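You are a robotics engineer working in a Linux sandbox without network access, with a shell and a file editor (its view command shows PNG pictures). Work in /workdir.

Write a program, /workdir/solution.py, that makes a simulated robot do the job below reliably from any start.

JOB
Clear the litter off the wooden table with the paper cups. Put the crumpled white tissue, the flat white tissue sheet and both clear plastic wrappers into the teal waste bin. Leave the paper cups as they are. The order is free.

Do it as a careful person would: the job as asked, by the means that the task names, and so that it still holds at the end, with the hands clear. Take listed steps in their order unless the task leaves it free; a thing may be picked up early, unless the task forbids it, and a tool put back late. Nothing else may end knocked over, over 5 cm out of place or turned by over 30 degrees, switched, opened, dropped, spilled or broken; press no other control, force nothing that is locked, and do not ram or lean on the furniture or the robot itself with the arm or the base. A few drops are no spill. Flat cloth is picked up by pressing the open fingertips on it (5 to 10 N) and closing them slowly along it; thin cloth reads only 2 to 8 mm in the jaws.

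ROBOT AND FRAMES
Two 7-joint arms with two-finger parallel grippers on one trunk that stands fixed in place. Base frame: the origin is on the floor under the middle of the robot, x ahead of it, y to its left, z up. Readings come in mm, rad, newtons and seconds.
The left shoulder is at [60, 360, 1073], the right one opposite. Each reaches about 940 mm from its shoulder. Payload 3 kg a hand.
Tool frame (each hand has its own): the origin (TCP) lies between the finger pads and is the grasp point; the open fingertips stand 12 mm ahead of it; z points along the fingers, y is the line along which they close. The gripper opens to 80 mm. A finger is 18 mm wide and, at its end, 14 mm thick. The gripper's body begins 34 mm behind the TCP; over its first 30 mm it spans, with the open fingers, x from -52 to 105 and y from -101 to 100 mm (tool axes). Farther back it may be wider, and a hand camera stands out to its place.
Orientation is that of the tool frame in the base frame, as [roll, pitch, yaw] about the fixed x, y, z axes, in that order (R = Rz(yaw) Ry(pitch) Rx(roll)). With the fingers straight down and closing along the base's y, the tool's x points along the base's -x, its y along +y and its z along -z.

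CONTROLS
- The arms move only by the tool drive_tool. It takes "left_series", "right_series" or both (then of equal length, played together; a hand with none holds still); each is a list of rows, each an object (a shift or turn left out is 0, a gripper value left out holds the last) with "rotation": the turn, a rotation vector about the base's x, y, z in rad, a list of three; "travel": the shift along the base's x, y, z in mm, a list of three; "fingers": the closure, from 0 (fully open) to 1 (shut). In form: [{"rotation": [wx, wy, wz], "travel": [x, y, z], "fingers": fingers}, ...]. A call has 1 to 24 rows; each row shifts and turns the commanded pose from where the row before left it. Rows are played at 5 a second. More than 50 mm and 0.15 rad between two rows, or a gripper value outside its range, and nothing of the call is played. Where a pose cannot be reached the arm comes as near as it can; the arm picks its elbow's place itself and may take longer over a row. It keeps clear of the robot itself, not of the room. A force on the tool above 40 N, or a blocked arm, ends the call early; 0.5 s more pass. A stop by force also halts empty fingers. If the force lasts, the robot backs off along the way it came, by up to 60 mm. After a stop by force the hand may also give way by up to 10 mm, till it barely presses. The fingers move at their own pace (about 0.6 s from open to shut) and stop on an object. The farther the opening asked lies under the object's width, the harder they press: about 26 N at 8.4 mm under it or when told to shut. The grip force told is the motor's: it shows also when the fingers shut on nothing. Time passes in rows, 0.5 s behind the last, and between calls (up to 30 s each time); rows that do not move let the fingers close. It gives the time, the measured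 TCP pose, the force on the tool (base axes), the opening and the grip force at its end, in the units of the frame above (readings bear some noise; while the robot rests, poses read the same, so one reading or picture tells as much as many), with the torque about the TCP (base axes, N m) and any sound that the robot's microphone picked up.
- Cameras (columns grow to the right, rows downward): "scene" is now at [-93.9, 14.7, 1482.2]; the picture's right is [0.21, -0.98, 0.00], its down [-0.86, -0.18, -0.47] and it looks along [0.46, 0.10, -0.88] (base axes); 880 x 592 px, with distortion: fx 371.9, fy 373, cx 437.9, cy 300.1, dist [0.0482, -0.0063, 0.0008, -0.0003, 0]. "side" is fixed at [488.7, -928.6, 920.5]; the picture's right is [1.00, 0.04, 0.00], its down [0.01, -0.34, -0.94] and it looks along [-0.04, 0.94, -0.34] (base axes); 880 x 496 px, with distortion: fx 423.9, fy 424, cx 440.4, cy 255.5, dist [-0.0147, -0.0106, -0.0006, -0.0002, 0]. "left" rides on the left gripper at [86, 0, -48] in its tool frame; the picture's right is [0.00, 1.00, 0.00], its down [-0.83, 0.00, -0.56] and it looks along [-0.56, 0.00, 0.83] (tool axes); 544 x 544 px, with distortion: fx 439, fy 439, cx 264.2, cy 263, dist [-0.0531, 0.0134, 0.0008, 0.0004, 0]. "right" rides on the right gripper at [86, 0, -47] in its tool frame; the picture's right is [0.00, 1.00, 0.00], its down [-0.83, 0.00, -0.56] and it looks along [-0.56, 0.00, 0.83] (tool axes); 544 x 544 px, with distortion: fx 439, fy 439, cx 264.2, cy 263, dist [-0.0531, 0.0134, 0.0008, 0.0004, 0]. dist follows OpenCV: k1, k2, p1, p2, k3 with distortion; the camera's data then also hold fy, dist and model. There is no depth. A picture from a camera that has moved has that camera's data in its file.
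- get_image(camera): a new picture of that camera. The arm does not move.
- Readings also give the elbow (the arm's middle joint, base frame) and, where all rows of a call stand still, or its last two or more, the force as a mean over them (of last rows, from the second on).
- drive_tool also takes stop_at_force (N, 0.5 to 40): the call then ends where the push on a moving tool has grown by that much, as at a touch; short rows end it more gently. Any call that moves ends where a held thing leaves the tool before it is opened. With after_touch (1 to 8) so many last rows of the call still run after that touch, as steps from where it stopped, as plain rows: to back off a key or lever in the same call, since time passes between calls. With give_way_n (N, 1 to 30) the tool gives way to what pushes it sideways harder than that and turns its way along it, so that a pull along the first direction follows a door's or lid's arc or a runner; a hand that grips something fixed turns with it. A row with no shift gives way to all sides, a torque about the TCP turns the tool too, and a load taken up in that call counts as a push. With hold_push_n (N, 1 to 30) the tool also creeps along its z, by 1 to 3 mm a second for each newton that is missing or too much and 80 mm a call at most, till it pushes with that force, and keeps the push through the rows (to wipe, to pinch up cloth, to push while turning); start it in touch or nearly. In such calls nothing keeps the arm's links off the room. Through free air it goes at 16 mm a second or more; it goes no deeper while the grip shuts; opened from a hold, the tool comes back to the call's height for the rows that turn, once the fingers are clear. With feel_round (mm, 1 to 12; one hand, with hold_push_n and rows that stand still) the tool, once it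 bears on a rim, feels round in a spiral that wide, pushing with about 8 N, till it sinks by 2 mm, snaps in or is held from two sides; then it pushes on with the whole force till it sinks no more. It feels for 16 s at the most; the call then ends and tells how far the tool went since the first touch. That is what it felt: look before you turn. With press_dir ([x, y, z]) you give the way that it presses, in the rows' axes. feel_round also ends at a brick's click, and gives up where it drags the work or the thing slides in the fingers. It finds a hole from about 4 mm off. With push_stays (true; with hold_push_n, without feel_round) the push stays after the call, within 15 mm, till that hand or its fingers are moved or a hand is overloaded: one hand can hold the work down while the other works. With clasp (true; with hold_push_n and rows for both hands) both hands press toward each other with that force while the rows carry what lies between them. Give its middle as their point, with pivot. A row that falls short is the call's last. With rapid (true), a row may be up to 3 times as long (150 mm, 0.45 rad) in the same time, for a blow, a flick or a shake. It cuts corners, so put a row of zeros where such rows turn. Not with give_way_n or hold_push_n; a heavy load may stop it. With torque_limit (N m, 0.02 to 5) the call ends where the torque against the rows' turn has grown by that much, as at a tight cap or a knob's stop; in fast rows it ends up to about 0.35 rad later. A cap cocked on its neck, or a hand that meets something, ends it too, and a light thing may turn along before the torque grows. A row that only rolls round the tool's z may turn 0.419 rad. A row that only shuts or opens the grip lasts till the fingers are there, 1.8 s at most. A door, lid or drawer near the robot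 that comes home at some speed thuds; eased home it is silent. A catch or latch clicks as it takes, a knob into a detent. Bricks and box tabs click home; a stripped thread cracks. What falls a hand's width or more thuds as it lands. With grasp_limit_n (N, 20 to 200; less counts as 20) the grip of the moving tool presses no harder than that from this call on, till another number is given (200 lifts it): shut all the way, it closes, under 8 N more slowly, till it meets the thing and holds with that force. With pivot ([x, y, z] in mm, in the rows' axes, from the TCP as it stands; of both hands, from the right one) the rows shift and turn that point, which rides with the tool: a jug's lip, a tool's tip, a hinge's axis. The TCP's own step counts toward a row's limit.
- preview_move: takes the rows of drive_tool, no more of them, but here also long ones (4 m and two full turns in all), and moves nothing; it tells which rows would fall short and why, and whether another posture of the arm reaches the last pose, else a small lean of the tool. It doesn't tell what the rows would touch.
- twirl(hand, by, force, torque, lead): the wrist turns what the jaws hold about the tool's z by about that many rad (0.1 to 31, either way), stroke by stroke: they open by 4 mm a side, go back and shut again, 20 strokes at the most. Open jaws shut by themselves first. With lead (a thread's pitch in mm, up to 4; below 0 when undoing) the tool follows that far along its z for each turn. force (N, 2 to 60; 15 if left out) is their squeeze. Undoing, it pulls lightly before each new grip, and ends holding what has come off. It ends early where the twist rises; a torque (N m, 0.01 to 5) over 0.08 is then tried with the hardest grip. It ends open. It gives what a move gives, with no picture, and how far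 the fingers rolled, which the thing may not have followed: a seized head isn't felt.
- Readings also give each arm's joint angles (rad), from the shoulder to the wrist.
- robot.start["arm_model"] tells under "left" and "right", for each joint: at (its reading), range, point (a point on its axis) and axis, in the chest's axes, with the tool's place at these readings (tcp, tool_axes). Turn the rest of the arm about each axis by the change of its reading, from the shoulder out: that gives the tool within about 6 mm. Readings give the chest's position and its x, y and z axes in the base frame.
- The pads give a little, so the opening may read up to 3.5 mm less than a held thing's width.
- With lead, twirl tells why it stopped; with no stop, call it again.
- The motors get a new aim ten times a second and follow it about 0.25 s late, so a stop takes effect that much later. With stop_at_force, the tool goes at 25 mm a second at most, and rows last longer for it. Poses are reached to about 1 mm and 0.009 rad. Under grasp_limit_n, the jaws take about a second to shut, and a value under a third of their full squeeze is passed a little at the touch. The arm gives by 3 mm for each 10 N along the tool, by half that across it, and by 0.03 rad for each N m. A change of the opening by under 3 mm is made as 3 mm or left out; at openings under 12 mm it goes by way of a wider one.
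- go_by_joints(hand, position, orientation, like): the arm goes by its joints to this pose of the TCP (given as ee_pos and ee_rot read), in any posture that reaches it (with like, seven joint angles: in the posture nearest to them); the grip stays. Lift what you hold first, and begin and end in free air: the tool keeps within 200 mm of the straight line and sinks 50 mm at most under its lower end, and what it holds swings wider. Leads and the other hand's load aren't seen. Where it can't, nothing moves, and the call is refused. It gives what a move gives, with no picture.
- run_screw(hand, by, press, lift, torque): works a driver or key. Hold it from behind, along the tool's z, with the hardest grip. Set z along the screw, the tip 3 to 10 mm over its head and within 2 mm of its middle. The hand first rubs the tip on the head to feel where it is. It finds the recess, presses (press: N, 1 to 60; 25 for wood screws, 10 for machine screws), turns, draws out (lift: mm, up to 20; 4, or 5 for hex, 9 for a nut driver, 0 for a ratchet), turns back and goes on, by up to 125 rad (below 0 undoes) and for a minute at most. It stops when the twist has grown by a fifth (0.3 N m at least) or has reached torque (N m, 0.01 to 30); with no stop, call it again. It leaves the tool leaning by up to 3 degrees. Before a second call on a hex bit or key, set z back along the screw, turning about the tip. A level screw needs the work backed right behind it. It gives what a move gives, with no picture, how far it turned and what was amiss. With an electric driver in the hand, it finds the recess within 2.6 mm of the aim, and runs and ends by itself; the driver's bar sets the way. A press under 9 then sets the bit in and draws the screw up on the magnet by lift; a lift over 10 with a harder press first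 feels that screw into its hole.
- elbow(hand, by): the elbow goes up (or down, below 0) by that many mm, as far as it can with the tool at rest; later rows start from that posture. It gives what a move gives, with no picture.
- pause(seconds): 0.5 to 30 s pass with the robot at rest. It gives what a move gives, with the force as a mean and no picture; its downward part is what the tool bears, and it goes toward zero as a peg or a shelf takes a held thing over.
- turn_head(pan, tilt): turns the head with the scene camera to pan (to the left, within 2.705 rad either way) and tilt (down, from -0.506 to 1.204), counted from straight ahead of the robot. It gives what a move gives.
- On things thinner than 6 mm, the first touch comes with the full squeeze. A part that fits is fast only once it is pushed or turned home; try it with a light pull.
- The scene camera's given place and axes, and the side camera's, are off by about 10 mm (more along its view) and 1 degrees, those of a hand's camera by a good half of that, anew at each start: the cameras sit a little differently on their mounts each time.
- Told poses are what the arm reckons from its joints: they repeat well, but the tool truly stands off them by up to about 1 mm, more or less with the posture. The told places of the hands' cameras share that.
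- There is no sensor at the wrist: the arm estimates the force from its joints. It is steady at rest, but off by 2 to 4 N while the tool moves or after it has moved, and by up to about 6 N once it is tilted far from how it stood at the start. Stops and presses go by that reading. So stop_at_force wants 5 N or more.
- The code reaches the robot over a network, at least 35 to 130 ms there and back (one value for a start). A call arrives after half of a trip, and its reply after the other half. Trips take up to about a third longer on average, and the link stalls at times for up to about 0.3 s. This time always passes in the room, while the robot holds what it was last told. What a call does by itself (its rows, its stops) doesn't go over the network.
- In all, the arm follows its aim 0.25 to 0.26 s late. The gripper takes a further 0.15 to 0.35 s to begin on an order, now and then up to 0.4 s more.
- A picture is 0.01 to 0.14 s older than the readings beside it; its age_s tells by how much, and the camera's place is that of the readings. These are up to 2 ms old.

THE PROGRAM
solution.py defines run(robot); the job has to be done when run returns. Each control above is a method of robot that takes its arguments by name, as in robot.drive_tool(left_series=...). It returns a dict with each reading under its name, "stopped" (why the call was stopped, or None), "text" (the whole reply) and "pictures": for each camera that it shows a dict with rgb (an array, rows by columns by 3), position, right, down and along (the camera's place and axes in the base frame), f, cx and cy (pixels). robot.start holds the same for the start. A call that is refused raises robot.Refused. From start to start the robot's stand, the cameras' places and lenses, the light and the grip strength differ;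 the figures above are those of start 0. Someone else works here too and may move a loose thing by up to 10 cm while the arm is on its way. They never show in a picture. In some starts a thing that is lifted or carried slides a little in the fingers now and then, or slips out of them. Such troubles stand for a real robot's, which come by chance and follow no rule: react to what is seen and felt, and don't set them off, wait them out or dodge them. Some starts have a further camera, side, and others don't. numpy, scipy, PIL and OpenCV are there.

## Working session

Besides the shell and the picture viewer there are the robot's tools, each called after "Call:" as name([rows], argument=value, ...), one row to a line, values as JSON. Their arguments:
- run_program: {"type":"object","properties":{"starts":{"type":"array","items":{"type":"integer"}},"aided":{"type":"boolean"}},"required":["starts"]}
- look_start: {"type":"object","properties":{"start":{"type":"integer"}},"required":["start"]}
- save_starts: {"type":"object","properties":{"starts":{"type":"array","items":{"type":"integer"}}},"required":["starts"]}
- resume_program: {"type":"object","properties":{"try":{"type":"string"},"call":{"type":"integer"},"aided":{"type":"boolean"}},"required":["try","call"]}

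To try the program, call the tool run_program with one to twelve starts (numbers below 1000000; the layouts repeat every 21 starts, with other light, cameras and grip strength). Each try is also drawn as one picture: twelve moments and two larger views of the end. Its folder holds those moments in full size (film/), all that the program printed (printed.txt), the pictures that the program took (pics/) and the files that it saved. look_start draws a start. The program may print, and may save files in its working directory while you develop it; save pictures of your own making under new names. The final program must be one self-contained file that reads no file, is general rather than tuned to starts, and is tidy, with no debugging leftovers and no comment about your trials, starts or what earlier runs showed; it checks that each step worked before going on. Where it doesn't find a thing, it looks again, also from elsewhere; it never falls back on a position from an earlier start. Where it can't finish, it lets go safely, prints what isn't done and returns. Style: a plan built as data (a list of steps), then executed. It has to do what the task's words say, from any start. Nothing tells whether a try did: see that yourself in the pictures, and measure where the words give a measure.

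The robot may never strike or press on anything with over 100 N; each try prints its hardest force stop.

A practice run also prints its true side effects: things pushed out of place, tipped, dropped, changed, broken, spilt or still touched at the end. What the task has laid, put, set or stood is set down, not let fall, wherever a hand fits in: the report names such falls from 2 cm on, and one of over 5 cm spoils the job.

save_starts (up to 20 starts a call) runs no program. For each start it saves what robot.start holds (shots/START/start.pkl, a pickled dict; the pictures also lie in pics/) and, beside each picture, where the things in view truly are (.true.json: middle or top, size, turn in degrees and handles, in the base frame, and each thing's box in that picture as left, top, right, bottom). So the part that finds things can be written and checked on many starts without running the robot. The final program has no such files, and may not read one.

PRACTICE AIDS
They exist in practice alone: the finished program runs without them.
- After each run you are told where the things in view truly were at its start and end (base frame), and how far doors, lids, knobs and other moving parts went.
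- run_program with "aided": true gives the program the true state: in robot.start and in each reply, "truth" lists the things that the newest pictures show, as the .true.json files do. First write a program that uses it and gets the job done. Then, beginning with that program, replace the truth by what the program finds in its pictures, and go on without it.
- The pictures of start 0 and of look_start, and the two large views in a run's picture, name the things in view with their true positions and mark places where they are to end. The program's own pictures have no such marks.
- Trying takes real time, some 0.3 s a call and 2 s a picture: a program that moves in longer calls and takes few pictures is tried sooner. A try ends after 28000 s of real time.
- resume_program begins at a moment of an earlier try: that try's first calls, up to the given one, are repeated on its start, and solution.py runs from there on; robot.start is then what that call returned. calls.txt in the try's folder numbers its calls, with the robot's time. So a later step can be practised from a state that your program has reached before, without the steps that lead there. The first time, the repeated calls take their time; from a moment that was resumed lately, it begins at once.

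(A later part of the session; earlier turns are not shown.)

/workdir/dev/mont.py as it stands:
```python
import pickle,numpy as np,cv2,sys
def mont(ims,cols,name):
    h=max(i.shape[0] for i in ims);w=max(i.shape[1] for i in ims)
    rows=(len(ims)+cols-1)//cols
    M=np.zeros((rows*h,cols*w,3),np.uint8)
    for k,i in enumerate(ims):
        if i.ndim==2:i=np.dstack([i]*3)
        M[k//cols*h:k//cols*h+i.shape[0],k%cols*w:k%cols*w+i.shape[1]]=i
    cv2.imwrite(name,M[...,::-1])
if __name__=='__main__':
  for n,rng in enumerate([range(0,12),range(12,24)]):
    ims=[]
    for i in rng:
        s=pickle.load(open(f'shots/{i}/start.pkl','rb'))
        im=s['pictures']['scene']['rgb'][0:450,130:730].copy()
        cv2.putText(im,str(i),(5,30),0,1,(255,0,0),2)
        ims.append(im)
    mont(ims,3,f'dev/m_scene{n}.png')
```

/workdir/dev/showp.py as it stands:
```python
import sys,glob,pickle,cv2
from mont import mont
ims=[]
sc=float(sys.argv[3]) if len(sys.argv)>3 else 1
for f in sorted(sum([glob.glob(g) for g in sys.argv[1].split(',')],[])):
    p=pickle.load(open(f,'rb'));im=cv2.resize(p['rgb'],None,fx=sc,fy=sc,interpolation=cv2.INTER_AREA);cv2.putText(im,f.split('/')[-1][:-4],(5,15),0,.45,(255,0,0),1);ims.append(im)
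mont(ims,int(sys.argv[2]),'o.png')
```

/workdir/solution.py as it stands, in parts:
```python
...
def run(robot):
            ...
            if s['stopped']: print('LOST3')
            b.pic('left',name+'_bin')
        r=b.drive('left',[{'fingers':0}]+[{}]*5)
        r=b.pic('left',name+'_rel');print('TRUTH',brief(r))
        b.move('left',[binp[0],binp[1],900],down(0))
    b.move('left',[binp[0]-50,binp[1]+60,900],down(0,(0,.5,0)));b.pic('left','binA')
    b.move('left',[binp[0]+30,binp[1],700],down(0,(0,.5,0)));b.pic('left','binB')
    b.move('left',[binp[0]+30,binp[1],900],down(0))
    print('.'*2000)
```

View /workdir/dev/o.png

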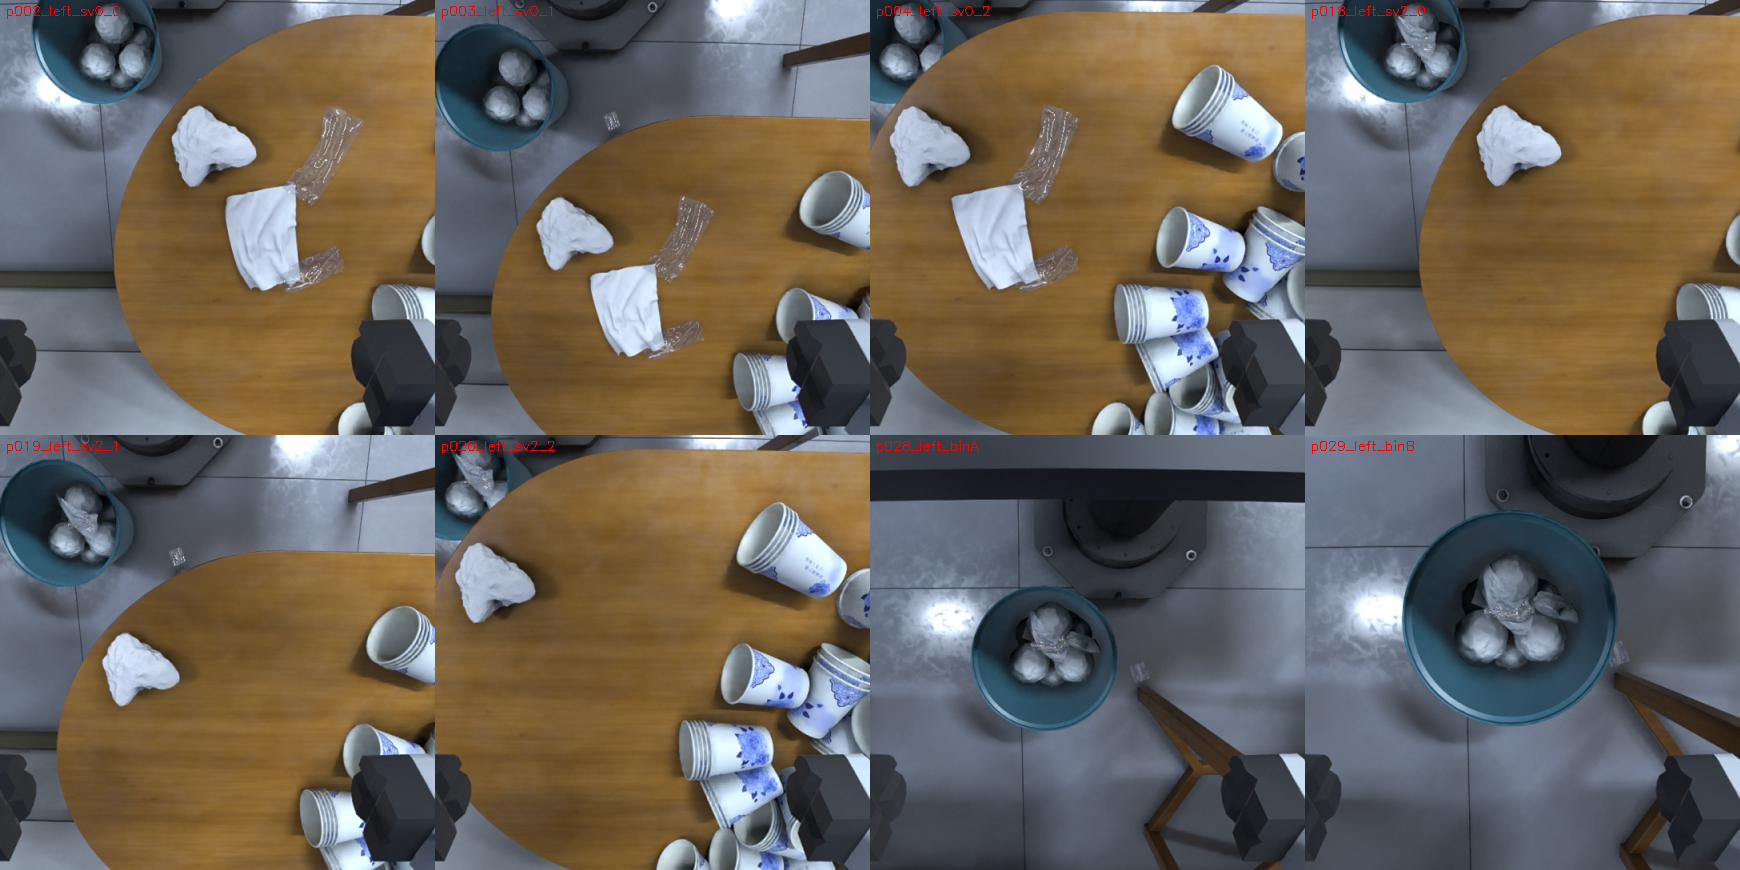

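```bash
cd /workdir; sed -i "s/print('.'\*2000)/print(' '*3000)/" solution.py; tail -2 solution.py
```

```text
    b.move('left',[binp[0]+30,binp[1],900],down(0))
    print(' '*3000)
```

Call:
run_program(starts=[3,4,5,6,7,8,9,10], aided=true)

```text
start 3: the program ran to its end; ended at 112 s after 73 calls; force stops 0; side effects: none; picture: runs/007_start3/film.png
truly, at the start (base frame, mm): crumpled tissue middle [578.0, 72.0, 726.0]; teal waste bin middle [395.0, -172.0, 165.0], turned -90.0 degrees; clear plastic wrapper middle [592.0, 212.0, 715.0], its own corners [[547.0, 254.0, 724.0], [530.0, 212.0, 711.0], [628.0, 163.0, 718.0], [652.0, 202.0, 716.0]], 79% lying open; tissue sheet middle [701.0, 145.0, 714.0], its own corners [[626.0, 180.0, 711.0], [643.0, 94.0, 722.0], [771.0, 131.0, 720.0], [760.0, 198.0, 710.0]], 90% lying open; clear plastic wrapper middle [745.0, 210.0, 719.0], its own corners [[737.0, 253.0, 726.0], [704.0, 237.0, 725.0], [750.0, 160.0, 722.0], [771.0, 176.0, 713.0]], 73% lying open; paper cup middle [543.0, 414.0, 743.0], turned 153.0 degrees; paper cup middle [545.0, 418.0, 742.0], turned 153.0 degrees; paper cup middle [548.0, 423.0, 742.0], turned 153.0 degrees; paper cup middle [551.0, 428.0, 741.0], turned 153.0 degrees; paper cup middle [696.0, 404.0, 741.0], turned -22.0 degrees; paper cup middle [598.0, 532.0, 758.0], turned -56.0 degrees; paper cup middle [598.0, 532.0, 753.0], turned -56.0 degrees; paper cup middle [705.0, 488.0, 742.0], turned -117.0 degrees; paper cup middle [713.0, 484.0, 742.0], turned 80.0 degrees; paper cup middle [722.0, 481.0, 741.0], turned -145.0 degrees; paper cup middle [791.0, 349.0, 743.0], turned 9.0 degrees
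truly, at the end (base frame, mm): crumpled tissue middle [386.0, -168.0, 197.0]; teal waste bin middle [395.0, -172.0, 165.0], turned -90.0 degrees; clear plastic wrapper middle [404.0, -173.0, 32.0], its own corners [[372.0, -175.0, 69.0], [407.0, -189.0, 63.0], [419.0, -167.0, 49.0], [441.0, -170.0, 9.0]], 15% lying open; tissue sheet middle [369.0, -189.0, 176.0], its own corners [[298.0, -218.0, 199.0], [362.0, -245.0, 139.0], [431.0, -159.0, 187.0], [359.0, -120.0, 167.0]], 62% lying open; clear plastic wrapper middle [389.0, -151.0, 176.0], its own corners [[389.0, -105.0, 165.0], [392.0, -131.0, 204.0], [382.0, -194.0, 189.0], [392.0, -188.0, 174.0]], 40% lying open

start 4: the program ran to its end; ended at 146 s after 95 calls; force stops 0; side effects: none; picture: runs/007_start4/film.png
truly, at the start (base frame, mm): crumpled tissue middle [528.0, 22.0, 726.0]; teal waste bin middle [345.0, -222.0, 165.0], turned -90.0 degrees; clear plastic wrapper middle [542.0, 162.0, 715.0], its own corners [[497.0, 204.0, 724.0], [480.0, 162.0, 711.0], [578.0, 113.0, 718.0], [602.0, 152.0, 716.0]], 79% lying open; tissue sheet middle [651.0, 95.0, 714.0], its own corners [[576.0, 130.0, 711.0], [593.0, 44.0, 722.0], [721.0, 81.0, 720.0], [710.0, 148.0, 710.0]], 90% lying open; clear plastic wrapper middle [695.0, 160.0, 719.0], its own corners [[687.0, 203.0, 726.0], [654.0, 187.0, 725.0], [700.0, 110.0, 722.0], [721.0, 126.0, 713.0]], 73% lying open; paper cup middle [493.0, 364.0, 743.0], turned 153.0 degrees; paper cup middle [495.0, 368.0, 742.0], turned 153.0 degrees; paper cup middle [498.0, 373.0, 742.0], turned 153.0 degrees; paper cup middle [501.0, 378.0, 741.0], turned 153.0 degrees; paper cup middle [646.0, 354.0, 741.0], turned -22.0 degrees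; paper cup middle [741.0, 299.0, 743.0], turned 9.0 degrees; paper cup middle [741.0, 305.0, 743.0], turned 144.0 degrees; paper cup middle [741.0, 310.0, 742.0], turned 144.0 degrees; paper cup middle [741.0, 315.0, 742.0], turned 32.0 degrees; paper cup middle [741.0, 321.0, 741.0], turned 9.0 degrees; paper cup middle [548.0, 482.0, 758.0], turned -56.0 degrees
truly, at the end (base frame, mm): crumpled tissue middle [293.0, -150.0, 160.0]; teal waste bin middle [345.0, -222.0, 165.0], turned -90.0 degrees; clear plastic wrapper middle [347.0, -219.0, 90.0], its own corners [[340.0, -249.0, 127.0], [359.0, -215.0, 120.0], [356.0, -200.0, 106.0], [364.0, -197.0, 71.0]], 14% lying open; tissue sheet middle [386.0, -234.0, 187.0], its own corners [[335.0, -204.0, 170.0], [347.0, -269.0, 209.0], [432.0, -249.0, 180.0], [419.0, -197.0, 163.0]], 42% lying open; clear plastic wrapper middle [436.0, -241.0, 119.0], its own corners [[452.0, -202.0, 139.0], [417.0, -224.0, 136.0], [417.0, -272.0, 92.0], [434.0, -278.0, 101.0]], 28% lying open

start 5: the program ran to its end; ended at 108 s after 73 calls; force stops 0; side effects: none; picture: runs/007_start5/film.png
truly, at the start (base frame, mm): crumpled tissue middle [528.0, 73.0, 726.0]; teal waste bin middle [345.0, -172.0, 165.0], turned -90.0 degrees; clear plastic wrapper middle [541.0, 212.0, 715.0], its own corners [[497.0, 254.0, 724.0], [480.0, 212.0, 711.0], [578.0, 163.0, 718.0], [602.0, 202.0, 716.0]], 79% lying open; tissue sheet middle [651.0, 145.0, 714.0], its own corners [[576.0, 180.0, 711.0], [593.0, 95.0, 722.0], [721.0, 131.0, 720.0], [710.0, 198.0, 710.0]], 90% lying open; clear plastic wrapper middle [695.0, 210.0, 719.0], its own corners [[687.0, 253.0, 726.0], [654.0, 238.0, 725.0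], [700.0, 160.0, 722.0], [721.0, 176.0, 713.0]], 73% lying open; paper cup middle [493.0, 414.0, 743.0], turned 153.0 degrees; paper cup middle [495.0, 418.0, 742.0], turned 153.0 degrees; paper cup middle [498.0, 423.0, 742.0], turned 153.0 degrees; paper cup middle [501.0, 428.0, 741.0], turned 153.0 degrees; paper cup middle [646.0, 404.0, 741.0], turned -22.0 degrees; paper cup middle [548.0, 532.0, 758.0], turned -56.0 degrees; paper cup middle [548.0, 532.0, 753.0], turned -56.0 degrees; paper cup middle [655.0, 488.0, 742.0], turned -117.0 degrees; paper cup middle [663.0, 484.0, 742.0], turned 80.0 degrees; paper cup middle [671.0, 481.0, 741.0], turned -145.0 degrees; paper cup middle [680.0, 554.0, 795.0], turned -175.0 degrees
truly, at the end (base frame, mm): crumpled tissue middle [306.0, -96.0, 162.0]; teal waste bin middle [345.0, -172.0, 165.0], turned -90.0 degrees; clear plastic wrapper middle [322.0, -192.0, 170.0], its own corners [[285.0, -203.0, 209.0], [292.0, -216.0, 166.0], [349.0, -195.0, 129.0], [353.0, -165.0, 142.0]], 27% lying open; tissue sheet middle [324.0, -193.0, 181.0], its own corners [[258.0, -232.0, 209.0], [317.0, -247.0, 142.0], [385.0, -160.0, 192.0], [312.0, -121.0, 176.0]], 62% lying open; clear plastic wrapper middle [443.0, -163.0, 112.0], its own corners [[436.0, -120.0, 90.0], [421.0, -142.0, 120.0], [432.0, -206.0, 115.0], [447.0, -202.0, 121.0]], 20% lying open

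start 6: the program ran to its end; ended at 105 s after 73 calls; force stops 1, the hardest at 40 N; side effects: none; picture: runs/007_start6/film.png
truly, at the start (base frame, mm): crumpled tissue middle [578.0, 72.0, 726.0]; teal waste bin middle [395.0, -172.0, 165.0], turned -90.0 degrees; clear plastic wrapper middle [592.0, 212.0, 715.0], its own corners [[547.0, 254.0, 724.0], [530.0, 212.0, 711.0], [628.0, 163.0, 718.0], [652.0, 202.0, 716.0]], 79% lying open; tissue sheet middle [701.0, 145.0, 714.0], its own corners [[626.0, 180.0, 711.0], [643.0, 94.0, 722.0], [771.0, 131.0, 720.0], [760.0, 198.0, 710.0]], 90% lying open; clear plastic wrapper middle [745.0, 210.0, 719.0], its own corners [[737.0, 253.0, 726.0], [704.0, 237.0, 725.0], [750.0, 160.0, 722.0], [771.0, 176.0, 713.0]], 73% lying open; paper cup middle [543.0, 414.0, 743.0], turned 153.0 degrees; paper cup middle [545.0, 418.0, 742.0], turned 153.0 degrees; paper cup middle [548.0, 423.0, 742.0], turned 153.0 degrees; paper cup middle [551.0, 428.0, 741.0], turned 153.0 degrees; paper cup middle [598.0, 532.0, 758.0], turned -56.0 degrees; paper cup middle [598.0, 532.0, 753.0], turned -56.0 degrees; paper cup middle [696.0, 404.0, 741.0], turned -22.0 degrees; paper cup middle [705.0, 488.0, 742.0], turned -117.0 degrees; paper cup middle [713.0, 484.0, 742.0], turned 80.0 degrees; paper cup middle [730.0, 554.0, 795.0], turned -175.0 degrees; paper cup middle [722.0, 481.0, 741.0], turned -145.0 degrees
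truly, at the end (base frame, mm): crumpled tissue middle [343.0, -98.0, 161.0]; teal waste bin middle [395.0, -172.0, 165.0], turned -90.0 degrees; tissue sheet middle [364.0, -199.0, 174.0], its own corners [[296.0, -228.0, 187.0], [364.0, -265.0, 140.0], [422.0, -163.0, 183.0], [352.0, -136.0, 182.0]], 61% lying open; clear plastic wrapper middle [485.0, -141.0, 136.0], its own corners [[490.0, -127.0, 182.0], [470.0, -134.0, 157.0], [481.0, -140.0, 89.0], [500.0, -171.0, 112.0]], 18% lying open

start 7: the program ran to its end; ended at 159 s after 95 calls; force stops 0; side effects: none; picture: runs/007_start7/film.png
truly, at the start (base frame, mm): crumpled tissue middle [528.0, 22.0, 726.0]; teal waste bin middle [345.0, -222.0, 165.0], turned -90.0 degrees; clear plastic wrapper middle [542.0, 162.0, 715.0], its own corners [[497.0, 204.0, 724.0], [480.0, 162.0, 711.0], [578.0, 113.0, 718.0], [602.0, 152.0, 716.0]], 79% lying open; tissue sheet middle [651.0, 95.0, 714.0], its own corners [[576.0, 130.0, 711.0], [593.0, 44.0, 722.0], [721.0, 81.0, 720.0], [710.0, 148.0, 710.0]], 90% lying open; clear plastic wrapper middle [695.0, 160.0, 719.0], its own corners [[687.0, 203.0, 726.0], [654.0, 187.0, 725.0], [700.0, 110.0, 722.0], [721.0, 126.0, 713.0]], 73% lying open; paper cup middle [646.0, 354.0, 741.0], turned -22.0 degrees; paper cup middle [493.0, 364.0, 743.0], turned 153.0 degrees; paper cup middle [495.0, 368.0, 742.0], turned 153.0 degrees; paper cup middle [498.0, 373.0, 742.0], turned 153.0 degrees; paper cup middle [501.0, 378.0, 741.0], turned 153.0 degrees; paper cup middle [655.0, 438.0, 742.0], turned -117.0 degrees; paper cup middle [680.0, 504.0, 795.0], turned -175.0 degrees; paper cup middle [663.0, 434.0, 742.0], turned 80.0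 degrees; paper cup middle [548.0, 482.0, 758.0], turned -56.0 degrees; paper cup middle [672.0, 431.0, 741.0], turned -145.0 degrees; paper cup middle [681.0, 509.0, 794.0], turned -74.0 degrees
truly, at the end (base frame, mm): crumpled tissue middle [437.0, -210.0, 165.0]; teal waste bin middle [345.0, -222.0, 165.0], turned -90.0 degrees; clear plastic wrapper middle [345.0, -217.0, 64.0], its own corners [[344.0, -213.0, 115.0], [352.0, -245.0, 88.0], [368.0, -228.0, 62.0], [356.0, -223.0, 20.0]], 12% lying open; tissue sheet middle [370.0, -205.0, 190.0], its own corners [[310.0, -186.0, 182.0], [356.0, -241.0, 187.0], [421.0, -199.0, 197.0], [379.0, -167.0, 234.0]], 39% lying open; clear plastic wrapper middle [332.0, -202.0, 156.0], its own corners [[314.0, -163.0, 160.0], [324.0, -178.0, 132.0], [353.0, -241.0, 166.0], [350.0, -224.0, 182.0]], 33% lying open

start 8: the program ran to its end; ended at 115 s after 73 calls; force stops 0; side effects: none; picture: runs/007_start8/film.png
truly, at the start (base frame, mm): crumpled tissue middle [528.0, 73.0, 726.0]; teal waste bin middle [345.0, -172.0, 165.0], turned -90.0 degrees; clear plastic wrapper middle [541.0, 212.0, 715.0], its own corners [[497.0, 254.0, 724.0], [480.0, 212.0, 711.0], [578.0, 163.0, 718.0], [602.0, 202.0, 716.0]], 79% lying open; tissue sheet middle [651.0, 145.0, 714.0], its own corners [[576.0, 180.0, 711.0], [593.0, 95.0, 722.0], [721.0, 131.0, 720.0], [710.0, 198.0, 710.0]], 90% lying open; clear plastic wrapper middle [695.0, 210.0, 719.0], its own corners [[687.0, 253.0, 726.0], [654.0, 238.0, 725.0], [700.0, 160.0, 722.0], [721.0, 176.0, 713.0]], 73% lying open; paper cup middle [493.0, 414.0, 743.0], turned 153.0 degrees; paper cup middle [495.0, 418.0, 742.0], turned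 153.0 degrees; paper cup middle [498.0, 423.0, 742.0], turned 153.0 degrees; paper cup middle [501.0, 428.0, 741.0], turned 153.0 degrees; paper cup middle [548.0, 532.0, 758.0], turned -56.0 degrees; paper cup middle [548.0, 532.0, 753.0], turned -56.0 degrees; paper cup middle [646.0, 404.0, 741.0], turned -22.0 degrees; paper cup middle [655.0, 488.0, 742.0], turned -117.0 degrees; paper cup middle [663.0, 484.0, 742.0], turned 80.0 degrees; paper cup middle [671.0, 481.0, 741.0], turned -145.0 degrees; paper cup middle [535.0, 616.0, 764.0], turned -33.0 degrees
truly, at the end (base frame, mm): crumpled tissue middle [294.0, -248.0, 162.0]; teal waste bin middle [345.0, -172.0, 165.0], turned -90.0 degrees; clear plastic wrapper middle [345.0, -176.0, 94.0], its own corners [[338.0, -180.0, 145.0], [344.0, -149.0, 123.0], [361.0, -146.0, 81.0], [364.0, -176.0, 46.0]], 20% lying open; tissue sheet middle [339.0, -115.0, 188.0], its own corners [[297.0, -133.0, 128.0], [351.0, -183.0, 163.0], [362.0, -84.0, 246.0], [340.0, -57.0, 205.0]], 44% lying open; clear plastic wrapper middle [414.0, -159.0, 139.0], its own corners [[397.0, -181.0, 175.0], [379.0, -163.0, 138.0], [429.0, -137.0, 103.0], [451.0, -157.0, 120.0]], 27% lying open

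start 9: the program ran to its end; ended at 110 s after 73 calls; force stops 0; side effects: none; picture: runs/007_start9/film.png
truly, at the start (base frame, mm): crumpled tissue middle [528.0, 23.0, 726.0]; teal waste bin middle [345.0, -222.0, 165.0], turned -90.0 degrees; clear plastic wrapper middle [541.0, 162.0, 715.0], its own corners [[497.0, 204.0, 724.0], [480.0, 162.0, 711.0], [578.0, 113.0, 718.0], [602.0, 152.0, 716.0]], 79% lying open; tissue sheet middle [651.0, 95.0, 714.0], its own corners [[576.0, 130.0, 711.0], [593.0, 45.0, 722.0], [721.0, 81.0, 720.0], [710.0, 148.0, 710.0]], 90% lying open; clear plastic wrapper middle [695.0, 160.0, 719.0], its own corners [[687.0, 203.0, 726.0], [654.0, 188.0, 725.0], [700.0, 110.0, 722.0], [721.0, 126.0, 713.0]], 73% lying open; paper cup middle [493.0, 364.0, 743.0], turned 153.0 degrees; paper cup middle [495.0, 368.0, 742.0], turned 153.0 degrees; paper cup middle [498.0, 373.0, 742.0], turned 153.0 degrees; paper cup middle [501.0, 378.0, 741.0], turned 153.0 degrees; paper cup middle [646.0, 354.0, 741.0], turned -22.0 degrees; paper cup middle [548.0, 482.0, 758.0], turned -56.0 degrees; paper cup middle [548.0, 482.0, 753.0], turned -56.0 degrees; paper cup middle [655.0, 438.0, 742.0], turned -117.0 degrees; paper cup middle [663.0, 434.0, 742.0], turned 80.0 degrees; paper cup middle [671.0, 431.0, 741.0], turned -145.0 degrees; paper cup middle [741.0, 299.0, 743.0], turned 9.0 degrees
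truly, at the end (base frame, mm): crumpled tissue middle [352.0, -224.0, 195.0]; teal waste bin middle [345.0, -222.0, 165.0], turned -90.0 degrees; clear plastic wrapper middle [305.0, -266.0, 144.0], its own corners [[266.0, -290.0, 114.0], [269.0, -294.0, 146.0], [343.0, -243.0, 167.0], [352.0, -237.0, 142.0]], 24% lying open; tissue sheet middle [340.0, -223.0, 172.0], its own corners [[275.0, -230.0, 211.0], [322.0, -250.0, 182.0], [409.0, -213.0, 170.0], [350.0, -160.0, 189.0]], 53% lying open; clear plastic wrapper middle [308.0, -141.0, 132.0], its own corners [[273.0, -171.0, 128.0], [288.0, -138.0, 144.0], [341.0, -112.0, 149.0], [347.0, -142.0, 116.0]], 51% lying open

start 10: the program ran to its end; ended at 186 s after 119 calls; force stops 0; side effects: none; picture: runs/007_start10/film.png
truly, at the start (base frame, mm): crumpled tissue middle [528.0, 73.0, 726.0]; teal waste bin middle [345.0, -172.0, 165.0], turned -90.0 degrees; clear plastic wrapper middle [541.0, 212.0, 715.0], its own corners [[497.0, 254.0, 724.0], [480.0, 212.0, 711.0], [578.0, 163.0, 718.0], [602.0, 202.0, 716.0]], 79% lying open; tissue sheet middle [651.0, 145.0, 714.0], its own corners [[576.0, 180.0, 711.0], [593.0, 95.0, 722.0], [721.0, 131.0, 720.0], [710.0, 198.0, 710.0]], 90% lying open; clear plastic wrapper middle [695.0, 210.0, 719.0], its own corners [[687.0, 253.0, 726.0], [654.0, 238.0, 725.0], [700.0, 160.0, 722.0], [721.0, 176.0, 713.0]], 73% lying open; paper cup middle [493.0, 414.0, 743.0], turned 153.0 degrees; paper cup middle [495.0, 418.0, 742.0], turned 153.0 degrees; paper cup middle [498.0, 423.0, 742.0], turned 153.0 degrees; paper cup middle [501.0, 428.0, 741.0], turned 153.0 degrees; paper cup middle [646.0, 404.0, 741.0], turned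 -22.0 degrees; paper cup middle [548.0, 532.0, 758.0], turned -56.0 degrees; paper cup middle [548.0, 532.0, 753.0], turned -56.0 degrees; paper cup middle [655.0, 488.0, 742.0], turned -117.0 degrees; paper cup middle [663.0, 484.0, 742.0], turned 80.0 degrees; paper cup middle [680.0, 554.0, 795.0], turned -175.0 degrees; paper cup middle [671.0, 481.0, 741.0], turned -145.0 degrees
truly, at the end (base frame, mm): crumpled tissue middle [307.0, -101.0, 157.0]; teal waste bin middle [345.0, -172.0, 165.0], turned -90.0 degrees; clear plastic wrapper middle [351.0, -174.0, 31.0], its own corners [[332.0, -172.0, 73.0], [363.0, -174.0, 60.0], [366.0, -166.0, 45.0], [374.0, -181.0, 9.0]], 18% lying open; tissue sheet middle [341.0, -152.0, 188.0], its own corners [[324.0, -114.0, 216.0], [384.0, -155.0, 174.0], [362.0, -151.0, 215.0], [352.0, -147.0, 220.0]], 26% lying open; clear plastic wrapper middle [333.0, -161.0, 114.0], its own corners [[328.0, -163.0, 151.0], [332.0, -138.0, 134.0], [335.0, -155.0, 73.0], [343.0, -190.0, 85.0]], 19% lying open
```

```bash
cd /workdir; for i in 6 10; do echo start $i; grep -hE 'MOVED|LOST|=====|stopped in|TRUTH|ended' runs/007_start$i/printed.txt | grep -v 'changed by as much' | uniq | sed "s/('teal was', [^)]*), //" | cut -c1-330; done; grep -lE 'MOVED|LOST' runs/007*/printed.txt; cd dev; python3 showp.py '../runs/00[67]_start*/p*_sv0_2.pkl' 5 0.7
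```

```text
start 6
TRUTH []
TRUTH [('crumpled', [578, 72, 726]), ('clear pl', [592, 212, 715]), ('tissue s', [701, 145, 714]), ('clear pl', [745, 210, 719])]
===== cl0 [592. 212. 715.] -0.4602839123373088
TRUTH [('crumpled', [578, 72, 726]), ('clear pl', [592, 212, 715]), ('tissue s', [701, 145, 714]), ('clear pl', [745, 210, 719])]
left t 21.8 [592.0, 211.7, 722.1] F [-2.8, -0.1, 0.6] w 7.2 0.0 stopped in row 12 (left hand): the force on the tool passed its limit at 40 N (the readings are from after the stop); the commanded pose is now the measured one
TRUTH [('crumpled', [578, 72, 726]), ('clear pl', [587, 208, 842]), ('tissue s', [701, 145, 714]), ('clear pl', [745, 210, 719])]
TRUTH [('crumpled', [578, 72, 726]), ('clear pl', [393, -178, 841]), ('tissue s', [701, 145, 714]), ('clear pl', [745, 210, 719])]
TRUTH [('crumpled', [578, 72, 726]), ('clear pl', [368, -209, 141]), ('tissue s', [701, 145, 714]), ('clear pl', [745, 210, 719])]
===== cl1 [745. 210. 719.] -1.0978372101634264
TRUTH [('crumpled', [578, 72, 726]), ('clear pl', [368, -209, 141]), ('tissue s', [701, 145, 714]), ('clear pl', [745, 210, 719])]
TRUTH [('crumpled', [578, 72, 726]), ('clear pl', [368, -209, 141]), ('tissue s', [756, 194, 788]), ('clear pl', [743, 211, 847])]
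TRUTH [('crumpled', [578, 72, 726]), ('clear pl', [368, -209, 141]), ('tissue s', [407, -166, 792]), ('clear pl', [395, -175, 848])]
TRUTH [('crumpled', [578, 72, 726]), ('clear pl', [366, -209, 139]), ('tissue s', [364, -199, 177]), ('clear pl', [486, -142, 138])]
===== cr2 [578.  72. 726.] 1.2981003721803894
TRUTH [('crumpled', [578, 72, 726]), ('clear pl', [366, -209, 139]), ('tissue s', [364, -199, 177]), ('clear pl', [486, -142, 138])]
TRUTH [('crumpled', [577, 73, 863]), ('clear pl', [366, -209, 139]), ('tissue s', [364, -199, 177]), ('clear pl', [486, -142, 138])]
TRUTH [('crumpled', [395, -171, 864]), ('clear pl', [366, -209, 139]), ('tissue s', [364, -199, 177]), ('clear pl', [486, -142, 138])]
TRUTH [('crumpled', [343, -98, 161]), ('clear pl', [365, -208, 138]), ('tissue s', [364, -199, 174]), ('clear pl', [485, -141, 136])]
start 10
TRUTH []
TRUTH [('crumpled', [528, 73, 726]), ('clear pl', [541, 212, 715]), ('tissue s', [651, 145, 714]), ('clear pl', [695, 210, 719])]
===== cl0 [541. 212. 715.] -0.4602839123373088
TRUTH [('crumpled', [528, 73, 726]), ('clear pl', [541, 212, 715]), ('tissue s', [651, 145, 714]), ('clear pl', [695, 210, 719])]
TRUTH [('crumpled', [528, 73, 726]), ('clear pl', [536, 209, 847]), ('tissue s', [651, 145, 714]), ('clear pl', [695, 210, 719])]
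TRUTH [('crumpled', [528, 73, 726]), ('clear pl', [343, -178, 846]), ('tissue s', [651, 145, 714]), ('clear pl', [695, 210, 719])]
TRUTH [('crumpled', [528, 73, 726]), ('clear pl', [342, -173, 65]), ('tissue s', [651, 145, 714]), ('clear pl', [695, 210, 719])]
TRUTH [('crumpled', [528, 73, 726]), ('clear pl', [351, -173, 31]), ('tissue s', [651, 145, 714]), ('clear pl', [695, 210, 719])]
===== cl1 [695. 210. 719.] -1.0983939044145208
TRUTH [('crumpled', [528, 73, 726]), ('clear pl', [351, -173, 31]), ('tissue s', [651, 145, 714]), ('clear pl', [695, 210, 719])]
TRUTH [('crumpled', [528, 73, 726]), ('clear pl', [351, -173, 31]), ('tissue s', [679, 164, 714]), ('clear pl', [692, 213, 847])]
TRUTH [('crumpled', [528, 73, 726]), ('clear pl', [351, -173, 31]), ('tissue s', [679, 164, 714]), ('clear pl', [341, -172, 848])]
TRUTH [('crumpled', [528, 73, 726]), ('clear pl', [351, -173, 31]), ('tissue s', [679, 164, 714]), ('clear pl', [332, -159, 116])]
TRUTH [('crumpled', [528, 73, 726]), ('clear pl', [351, -173, 31]), ('tissue s', [679, 164, 714]), ('clear pl', [333, -159, 116])]
===== cr2 [528.  73. 726.] 1.2981003721803894
TRUTH [('crumpled', [528, 73, 726]), ('clear pl', [351, -173, 31]), ('tissue s', [679, 164, 714]), ('clear pl', [333, -159, 116])]
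TRUTH [('crumpled', [530, 71, 817]), ('clear pl', [351, -173, 31]), ('tissue s', [679, 164, 714]), ('clear pl', [333, -159, 116])]
LOST
TRUTH [('crumpled', [517, 49, 726]), ('clear pl', [351, -173, 31]), ('tissue s', [679, 164, 714]), ('clear pl', [333, -159, 116])]
===== cr3 [517.  49. 726.] -1.5321444199148029
TRUTH [('crumpled', [517, 49, 726]), ('clear pl', [351, -173, 31]), ('tissue s', [679, 164, 714]), ('clear pl', [333, -159, 116])]
left t 112.1 [516.6, 48.6, 747.2] F [-2.8, -0.2, 4.8] w 28.6 3.5 stopped in row 8 (left hand): the held thing left the tool; the commanded pose is now the measured one
left t 112.9 [516.8, 49.3, 780.1] F [0.0, 1.3, 1.5] w 26.2 3.3 stopped in row 3 (left hand): the held thing left the tool; the commanded pose is now the measured one
TRUTH [('crumpled', [522, 55, 757]), ('clear pl', [351, -173, 31]), ('tissue s', [679, 164, 714]), ('clear pl', [333, -159, 116])]
LOST
TRUTH [('crumpled', [524, 90, 726]), ('clear pl', [351, -173, 31]), ('tissue s', [679, 164, 714]), ('clear pl', [333, -159, 116])]
===== cr4 [524.  90. 726.] -0.10761166596405847
TRUTH [('crumpled', [524, 90, 726]), ('clear pl', [351, -173, 31]), ('tissue s', [679, 164, 714]), ('clear pl', [333, -159, 116])]
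TRUTH [('crumpled', [522, 90, 863]), ('clear pl', [351, -173, 31]), ('tissue s', [679, 164, 714]), ('clear pl', [333, -159, 116])]
TRUTH [('crumpled', [343, -172, 864]), ('clear pl', [351, -173, 31]), ('tissue s', [679, 164, 714]), ('clear pl', [333, -159, 116])]
TRUTH [('crumpled', [307, -101, 157]), ('clear pl', [351, -174, 31]), ('tissue s', [679, 164, 714]), ('clear pl', [333, -161, 114])]
===== ti5 [679. 164. 714.] -1.3833907752456458
TRUTH [('crumpled', [307, -101, 157]), ('clear pl', [351, -174, 31]), ('tissue s', [679, 164, 714]), ('clear pl', [333, -161, 114])]
TRUTH [('crumpled', [307, -101, 157]), ('clear pl', [351, -174, 31]), ('tissue s', [674, 162, 828]), ('clear pl', [333, -161, 114])]
TRUTH [('crumpled', [307, -101, 157]), ('clear pl', [351, -174, 31]), ('tissue s', [348, -162, 837]), ('clear pl', [333, -161, 114])]
TRUTH [('crumpled', [307, -101, 157]), ('clear pl', [351, -174, 31]), ('tissue s', [341, -152, 188]), ('clear pl', [333, -161, 114])]
runs/007_start10/printed.txt
```

View /workdir/dev/o.png

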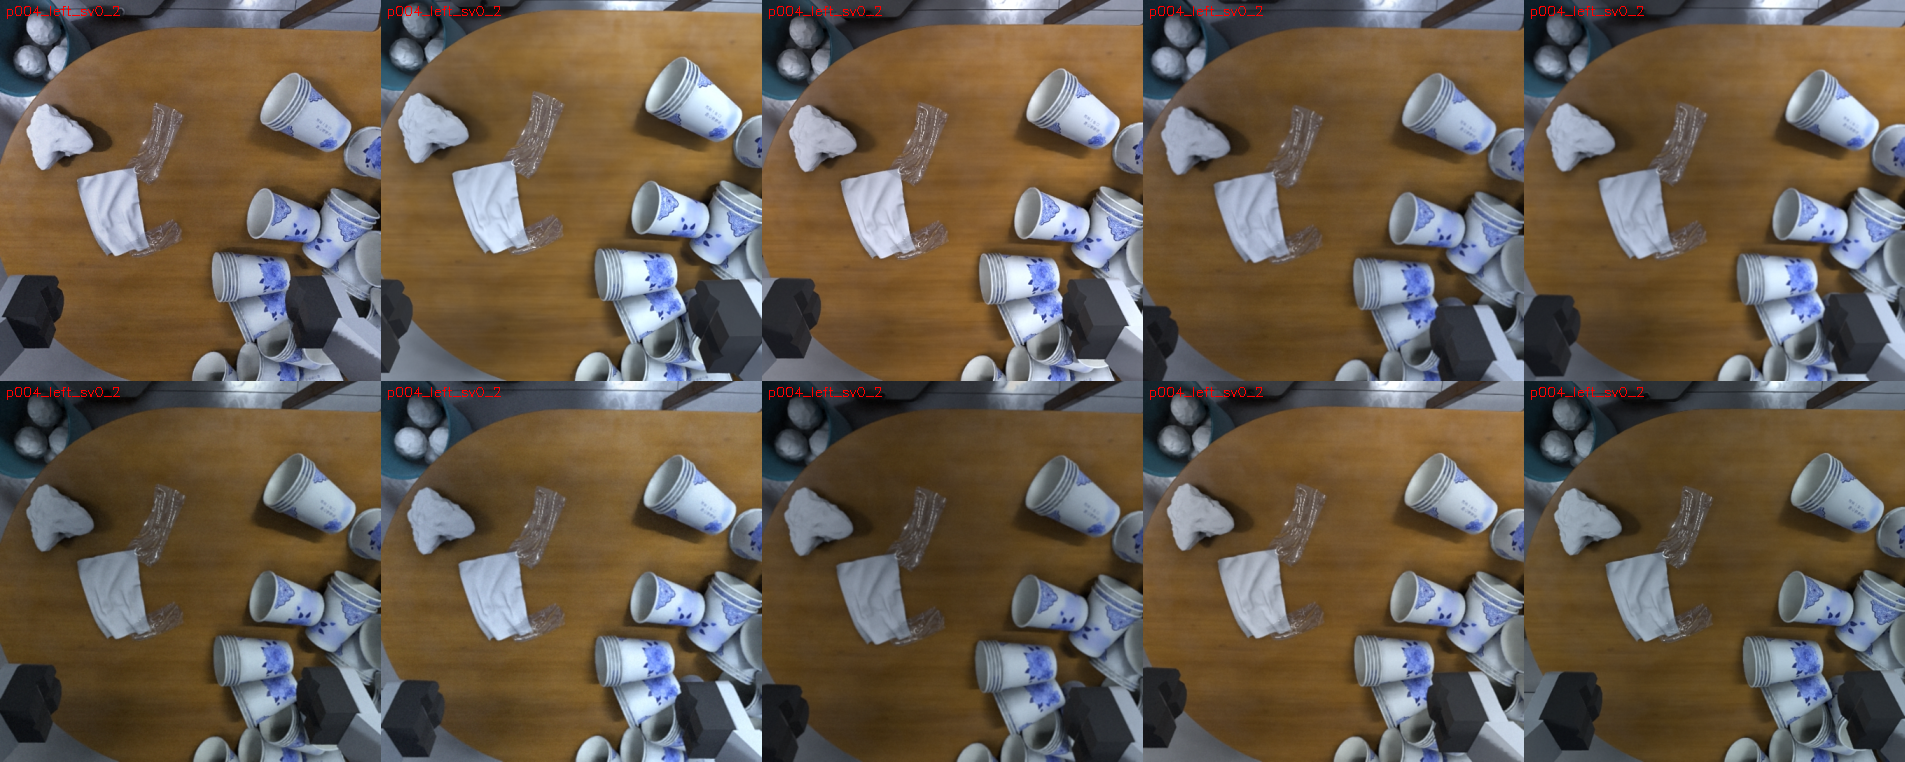

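```bash
cd /workdir; grep -v TRUTH runs/007_start10/printed.txt | sed -n '/===== cr2/,/===== ti5/p' | cut -c1-170; echo; for i in 006_start1 006_start2 007_start{3,4,5,6,7,8,9}; do grep -v TRUTH runs/$i/printed.txt | sed -n '/===== cr/,+9p' | sed -n '6p;7p;9p' | cut -c1-120; echo; done; cd dev; python3 showp.py '../runs/007_start10/p*_cr[234]_lo.pkl,../runs/007_start10/p*_cr[234]_lift.pkl' 6 0.55
```

```text
===== cr2 [528.  73. 726.] 1.2981003721803894
left t 83.8 [527.2, 72.7, 860.1] F [0.3, -2.1, 1.8] w 80.0 0.0 None
left t 85.0 [528.4, 73.4, 779.8] F [-0.4, -0.4, 2.4] w 80.0 0.0 None
left t 85.8 [528.3, 72.4, 751.1] F [-2.2, -1.0, 0.3] w 80.0 0.1 None
left t 87.3 [528.2, 72.4, 742.7] F [-1.7, -1.4, 3.3] w 80.0 0.3 stopped in row 5 (left hand): the force on the tool changed by as much as was asked; the commanded pose no
left t 95.9 [528.5, 72.2, 748.6] F [-1.9, 0.3, 5.8] w 0.0 8.1 None
left t 97.6 [526.8, 73.3, 848.2] F [-2.0, -0.4, 0.2] w 0.0 8.7 None
LOST
left t 99.1 [528.6, 73.4, 899.9] F [-0.7, -0.4, 2.0] w 80.0 0.1 None
left t 102.1 [533.3, 159.4, 1080.4] F [-1.3, -1.2, 1.6] w 80.0 0.0 None
===== cr3 [517.  49. 726.] -1.5321444199148029
left t 105.3 [516.3, 48.6, 858.6] F [-0.5, 0.1, 1.4] w 80.0 0.1 None
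left t 106.3 [517.0, 48.8, 780.4] F [-0.6, 0.0, 1.3] w 80.0 0.1 None
left t 107.2 [517.7, 50.1, 750.1] F [-0.8, -0.2, -1.7] w 80.0 0.0 None
left t 108.9 [517.3, 50.0, 740.1] F [0.4, -0.5, 3.4] w 80.0 0.1 stopped in row 6 (left hand): the force on the tool changed by as much as was asked; the commanded pose no
left t 112.1 [516.6, 48.6, 747.2] F [-2.8, -0.2, 4.8] w 28.6 3.5 stopped in row 8 (left hand): the held thing left the tool; the commanded pose is now the measured one
left t 112.9 [516.8, 49.3, 780.1] F [0.0, 1.3, 1.5] w 26.2 3.3 stopped in row 3 (left hand): the held thing left the tool; the commanded pose is now the measured one
LOST
left t 114.6 [516.9, 48.8, 900.3] F [-1.5, -0.4, 0.7] w 80.0 0.0 None
left t 117.7 [533.9, 70.1, 1079.5] F [-1.8, -0.6, 1.1] w 80.0 0.1 None
left t 119.3 [424.0, 160.2, 1079.7] F [-1.2, -1.5, 2.5] w 80.0 0.1 None
left t 120.8 [533.9, 250.3, 1080.4] F [-1.7, -1.1, 2.1] w 80.0 0.2 None
===== cr4 [524.  90. 726.] -0.10761166596405847
left t 122.8 [523.7, 89.5, 858.9] F [-0.2, -0.2, 1.8] w 80.0 0.1 None
left t 124.0 [523.9, 89.7, 780.5] F [-1.7, 1.0, -1.2] w 80.0 0.0 None
left t 124.9 [524.1, 90.6, 750.1] F [-1.3, -1.0, 1.7] w 80.0 0.0 None
left t 128.1 [524.2, 90.9, 722.3] F [0.1, 0.0, 3.5] w 80.0 0.0 stopped in row 13 (left hand): the force on the tool changed by as much as was asked; the commanded pose no
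left t 133.4 [524.3, 90.0, 726.5] F [-2.1, 0.9, 1.8] w 7.6 27.3 None
left t 135.4 [524.1, 89.9, 849.4] F [-1.4, 0.8, -0.7] w 7.6 27.2 None
left t 137.6 [344.8, -171.6, 850.5] F [-0.3, 0.2, 0.1] w 7.6 26.5 None
left t 140.2 [345.1, -171.5, 461.1] F [-1.5, 1.4, 2.8] w 7.6 26.5 None
left t 142.9 [344.7, -171.0, 460.3] F [0.7, 0.6, 0.9] w 79.8 0.0 None
left t 145.8 [345.0, -171.9, 899.7] F [-2.4, -1.6, 0.4] w 79.8 0.1 None
left t 148.5 [534.4, 160.3, 1081.2] F [-1.9, 0.1, 1.1] w 79.8 0.0 None
===== ti5 [679. 164. 714.] -1.3833907752456458

left t 94.4 [527.5, 22.5, 727.5] F [0.6, -2.9, 1.7] w 12.5 20.7 None
left t 96.4 [527.5, 23.4, 849.5] F [0.9, -1.4, 0.9] w 12.2 20.8 None
left t 102.1 [345.1, -222.2, 460.7] F [-0.2, -0.5, -1.0] w 12.2 20.4 None

left t 94.5 [528.5, 71.4, 726.2] F [-2.0, 0.0, 0.7] w 8.2 23.4 None
left t 96.5 [527.2, 72.6, 849.6] F [-0.4, -1.5, 0.9] w 8.2 22.9 None
left t 103.1 [345.7, -172.2, 460.4] F [-2.1, -0.6, 0.3] w 8.2 22.8 None

left t 89.3 [578.4, 72.4, 726.8] F [-0.1, 1.0, 0.0] w 16.0 25.3 None
left t 91.7 [577.5, 71.8, 849.6] F [0.1, -1.3, -0.8] w 6.4 18.3 None
left t 97.5 [395.0, -172.0, 460.1] F [0.2, 0.1, -0.9] w 6.3 17.8 None

left t 90.6 [527.2, 22.1, 725.7] F [0.8, -0.2, -0.1] w 8.2 23.8 None
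left t 92.6 [528.0, 22.2, 850.4] F [0.6, 0.6, 2.0] w 8.2 23.5 None
left t 98.8 [345.5, -222.8, 459.9] F [0.9, -0.9, 0.1] w 8.0 23.5 None

left t 85.1 [528.1, 72.7, 727.4] F [0.1, -0.1, 0.3] w 12.5 40.9 None
left t 87.1 [527.6, 72.7, 849.8] F [0.6, 0.1, 1.4] w 7.6 21.3 None
left t 92.8 [345.3, -171.9, 460.3] F [1.9, 1.0, 0.0] w 7.6 21.2 None

left t 83.3 [577.9, 71.9, 725.8] F [-1.5, -1.1, 0.5] w 8.0 24.4 None
left t 85.2 [577.3, 72.2, 849.3] F [-1.7, -0.2, 0.2] w 8.0 24.2 None
left t 90.8 [395.7, -172.4, 461.6] F [-0.5, -1.1, 0.5] w 8.0 24.7 None

left t 97.4 [528.0, 22.3, 726.9] F [0.4, 1.2, -0.2] w 2.5 35.1 None
left t 99.3 [527.6, 23.4, 849.2] F [0.5, 0.5, -1.3] w 2.0 35.3 None
left t 105.0 [345.3, -221.5, 460.5] F [0.0, -0.5, 0.0] w 1.1 35.1 None

left t 93.1 [528.1, 73.3, 726.6] F [0.7, 1.4, -2.0] w 9.0 39.2 None
left t 95.0 [527.2, 72.8, 849.5] F [0.9, 0.9, -1.3] w 9.0 38.8 None
left t 100.5 [345.5, -172.0, 461.0] F [0.7, 0.7, -1.8] w 8.7 37.8 None

left t 86.2 [527.8, 24.0, 726.4] F [-0.1, -0.3, -1.3] w 5.9 31.0 None
left t 88.2 [527.8, 22.9, 850.0] F [0.5, -1.9, -0.7] w 5.9 30.3 None
left t 93.9 [344.8, -222.5, 461.2] F [0.0, -0.7, -0.1] w 5.9 30.3 None
```

View /workdir/dev/o.png

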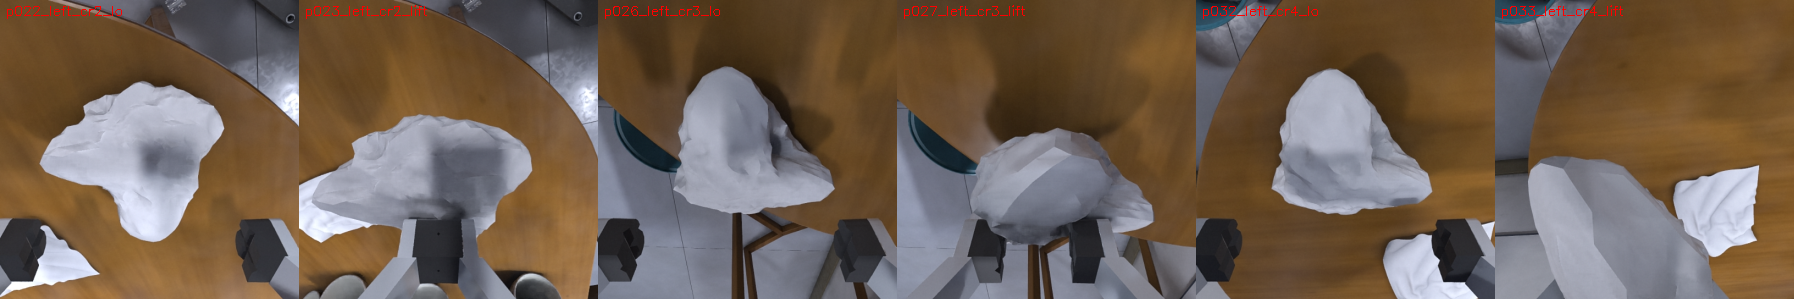

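```bash
cd /workdir; cat > solution.py <<'E'
import numpy as np, pickle
from scipy.spatial.transform import Rotation as Rot
D=Rot.from_matrix(np.diag([-1.,1,-1]))
def ori(yaw,lean): return Rot.from_euler('z',yaw)*Rot.from_euler('y',lean)*D
class A:
    def __init__(s,r,h): s.r=r;s.h=h;s.st=r.start;s.a=np.zeros(2)
    def go(s,p,yaw=0,lean=0):
        p0=np.array(s.st[s.h+'_ee_pos']);R0=Rot.from_euler('xyz',s.st[s.h+'_ee_rot'])
        d=np.array(p)-p0;a1=np.array([yaw,lean])
        n=int(max(np.linalg.norm(d)/45,np.linalg.norm(a1-s.a)/.13))+1
        rows=[]
        for i in range(1,n+1):
            R=ori(*(s.a+(a1-s.a)*i/n));rows.append({'travel':(d/n).tolist(),'rotation':(R*R0.inv()).as_rotvec().tolist()});R0=R
        for i in range(0,n,24): s.st=s.r.drive_tool(**{s.h+'_series':rows[i:i+24]})
        s.a=a1
        print(s.st['clock'],np.round(p),s.st[s.h+'_ee_pos'],s.st[s.h+'_joint angles'],s.st['stopped'])
    def look(s,c,yaw,lean,dist):
        R=ori(yaw,lean)
        s.go(np.array(c)-R.apply(np.array([-.56,0,.83])*dist+[86,0,-48]),yaw,lean)
def run(robot):
    L=A(robot,'left');Rr=A(robot,'right')
    out={'truth':robot.start['truth']}
    def pic(n,cam='left'):
        out[n]=robot.get_image(camera=cam)['pictures'][cam];out[n]['tcp']=L.st['left_ee_pos'];out[n]['rpy']=L.st['left_ee_rot']
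    Rr.go([330,-520,1080]);L.go([400,420,1080])
    robot.turn_head(pan=0.1,tilt=1.0);pic('scene','scene')
    T=robot.start['truth']
    c=np.mean([t['centre'] for t in T if 'tissue' in t['name'] or 'wrapper' in t['name']],0)+np.random.default_rng().normal(0,15,3)
    for i,(y,l) in enumerate([(.7,.2),(-.4,.45),(-1.6,.15),(-2.8,.3)]):
        L.look(c,y,l,450);pic(f'v{i}')
    b=np.array([t['centre'] for t in T if 'bin' in t['name']][0])+np.random.default_rng().normal(0,25,3);b[2]=300
    L.look(b+[0,0,0],-1.6,.45,720);pic('b0')
    L.look(b+[0,0,0],-.6,.65,680);pic('b1')
    L.look(b+[0,0,0],0,.5,680);pic('b2')
    pickle.dump(out,open('views.pkl','wb'))
    print(' '*3000)
E
cp solution.py dev/collect.py
```

```text
(no output)
```

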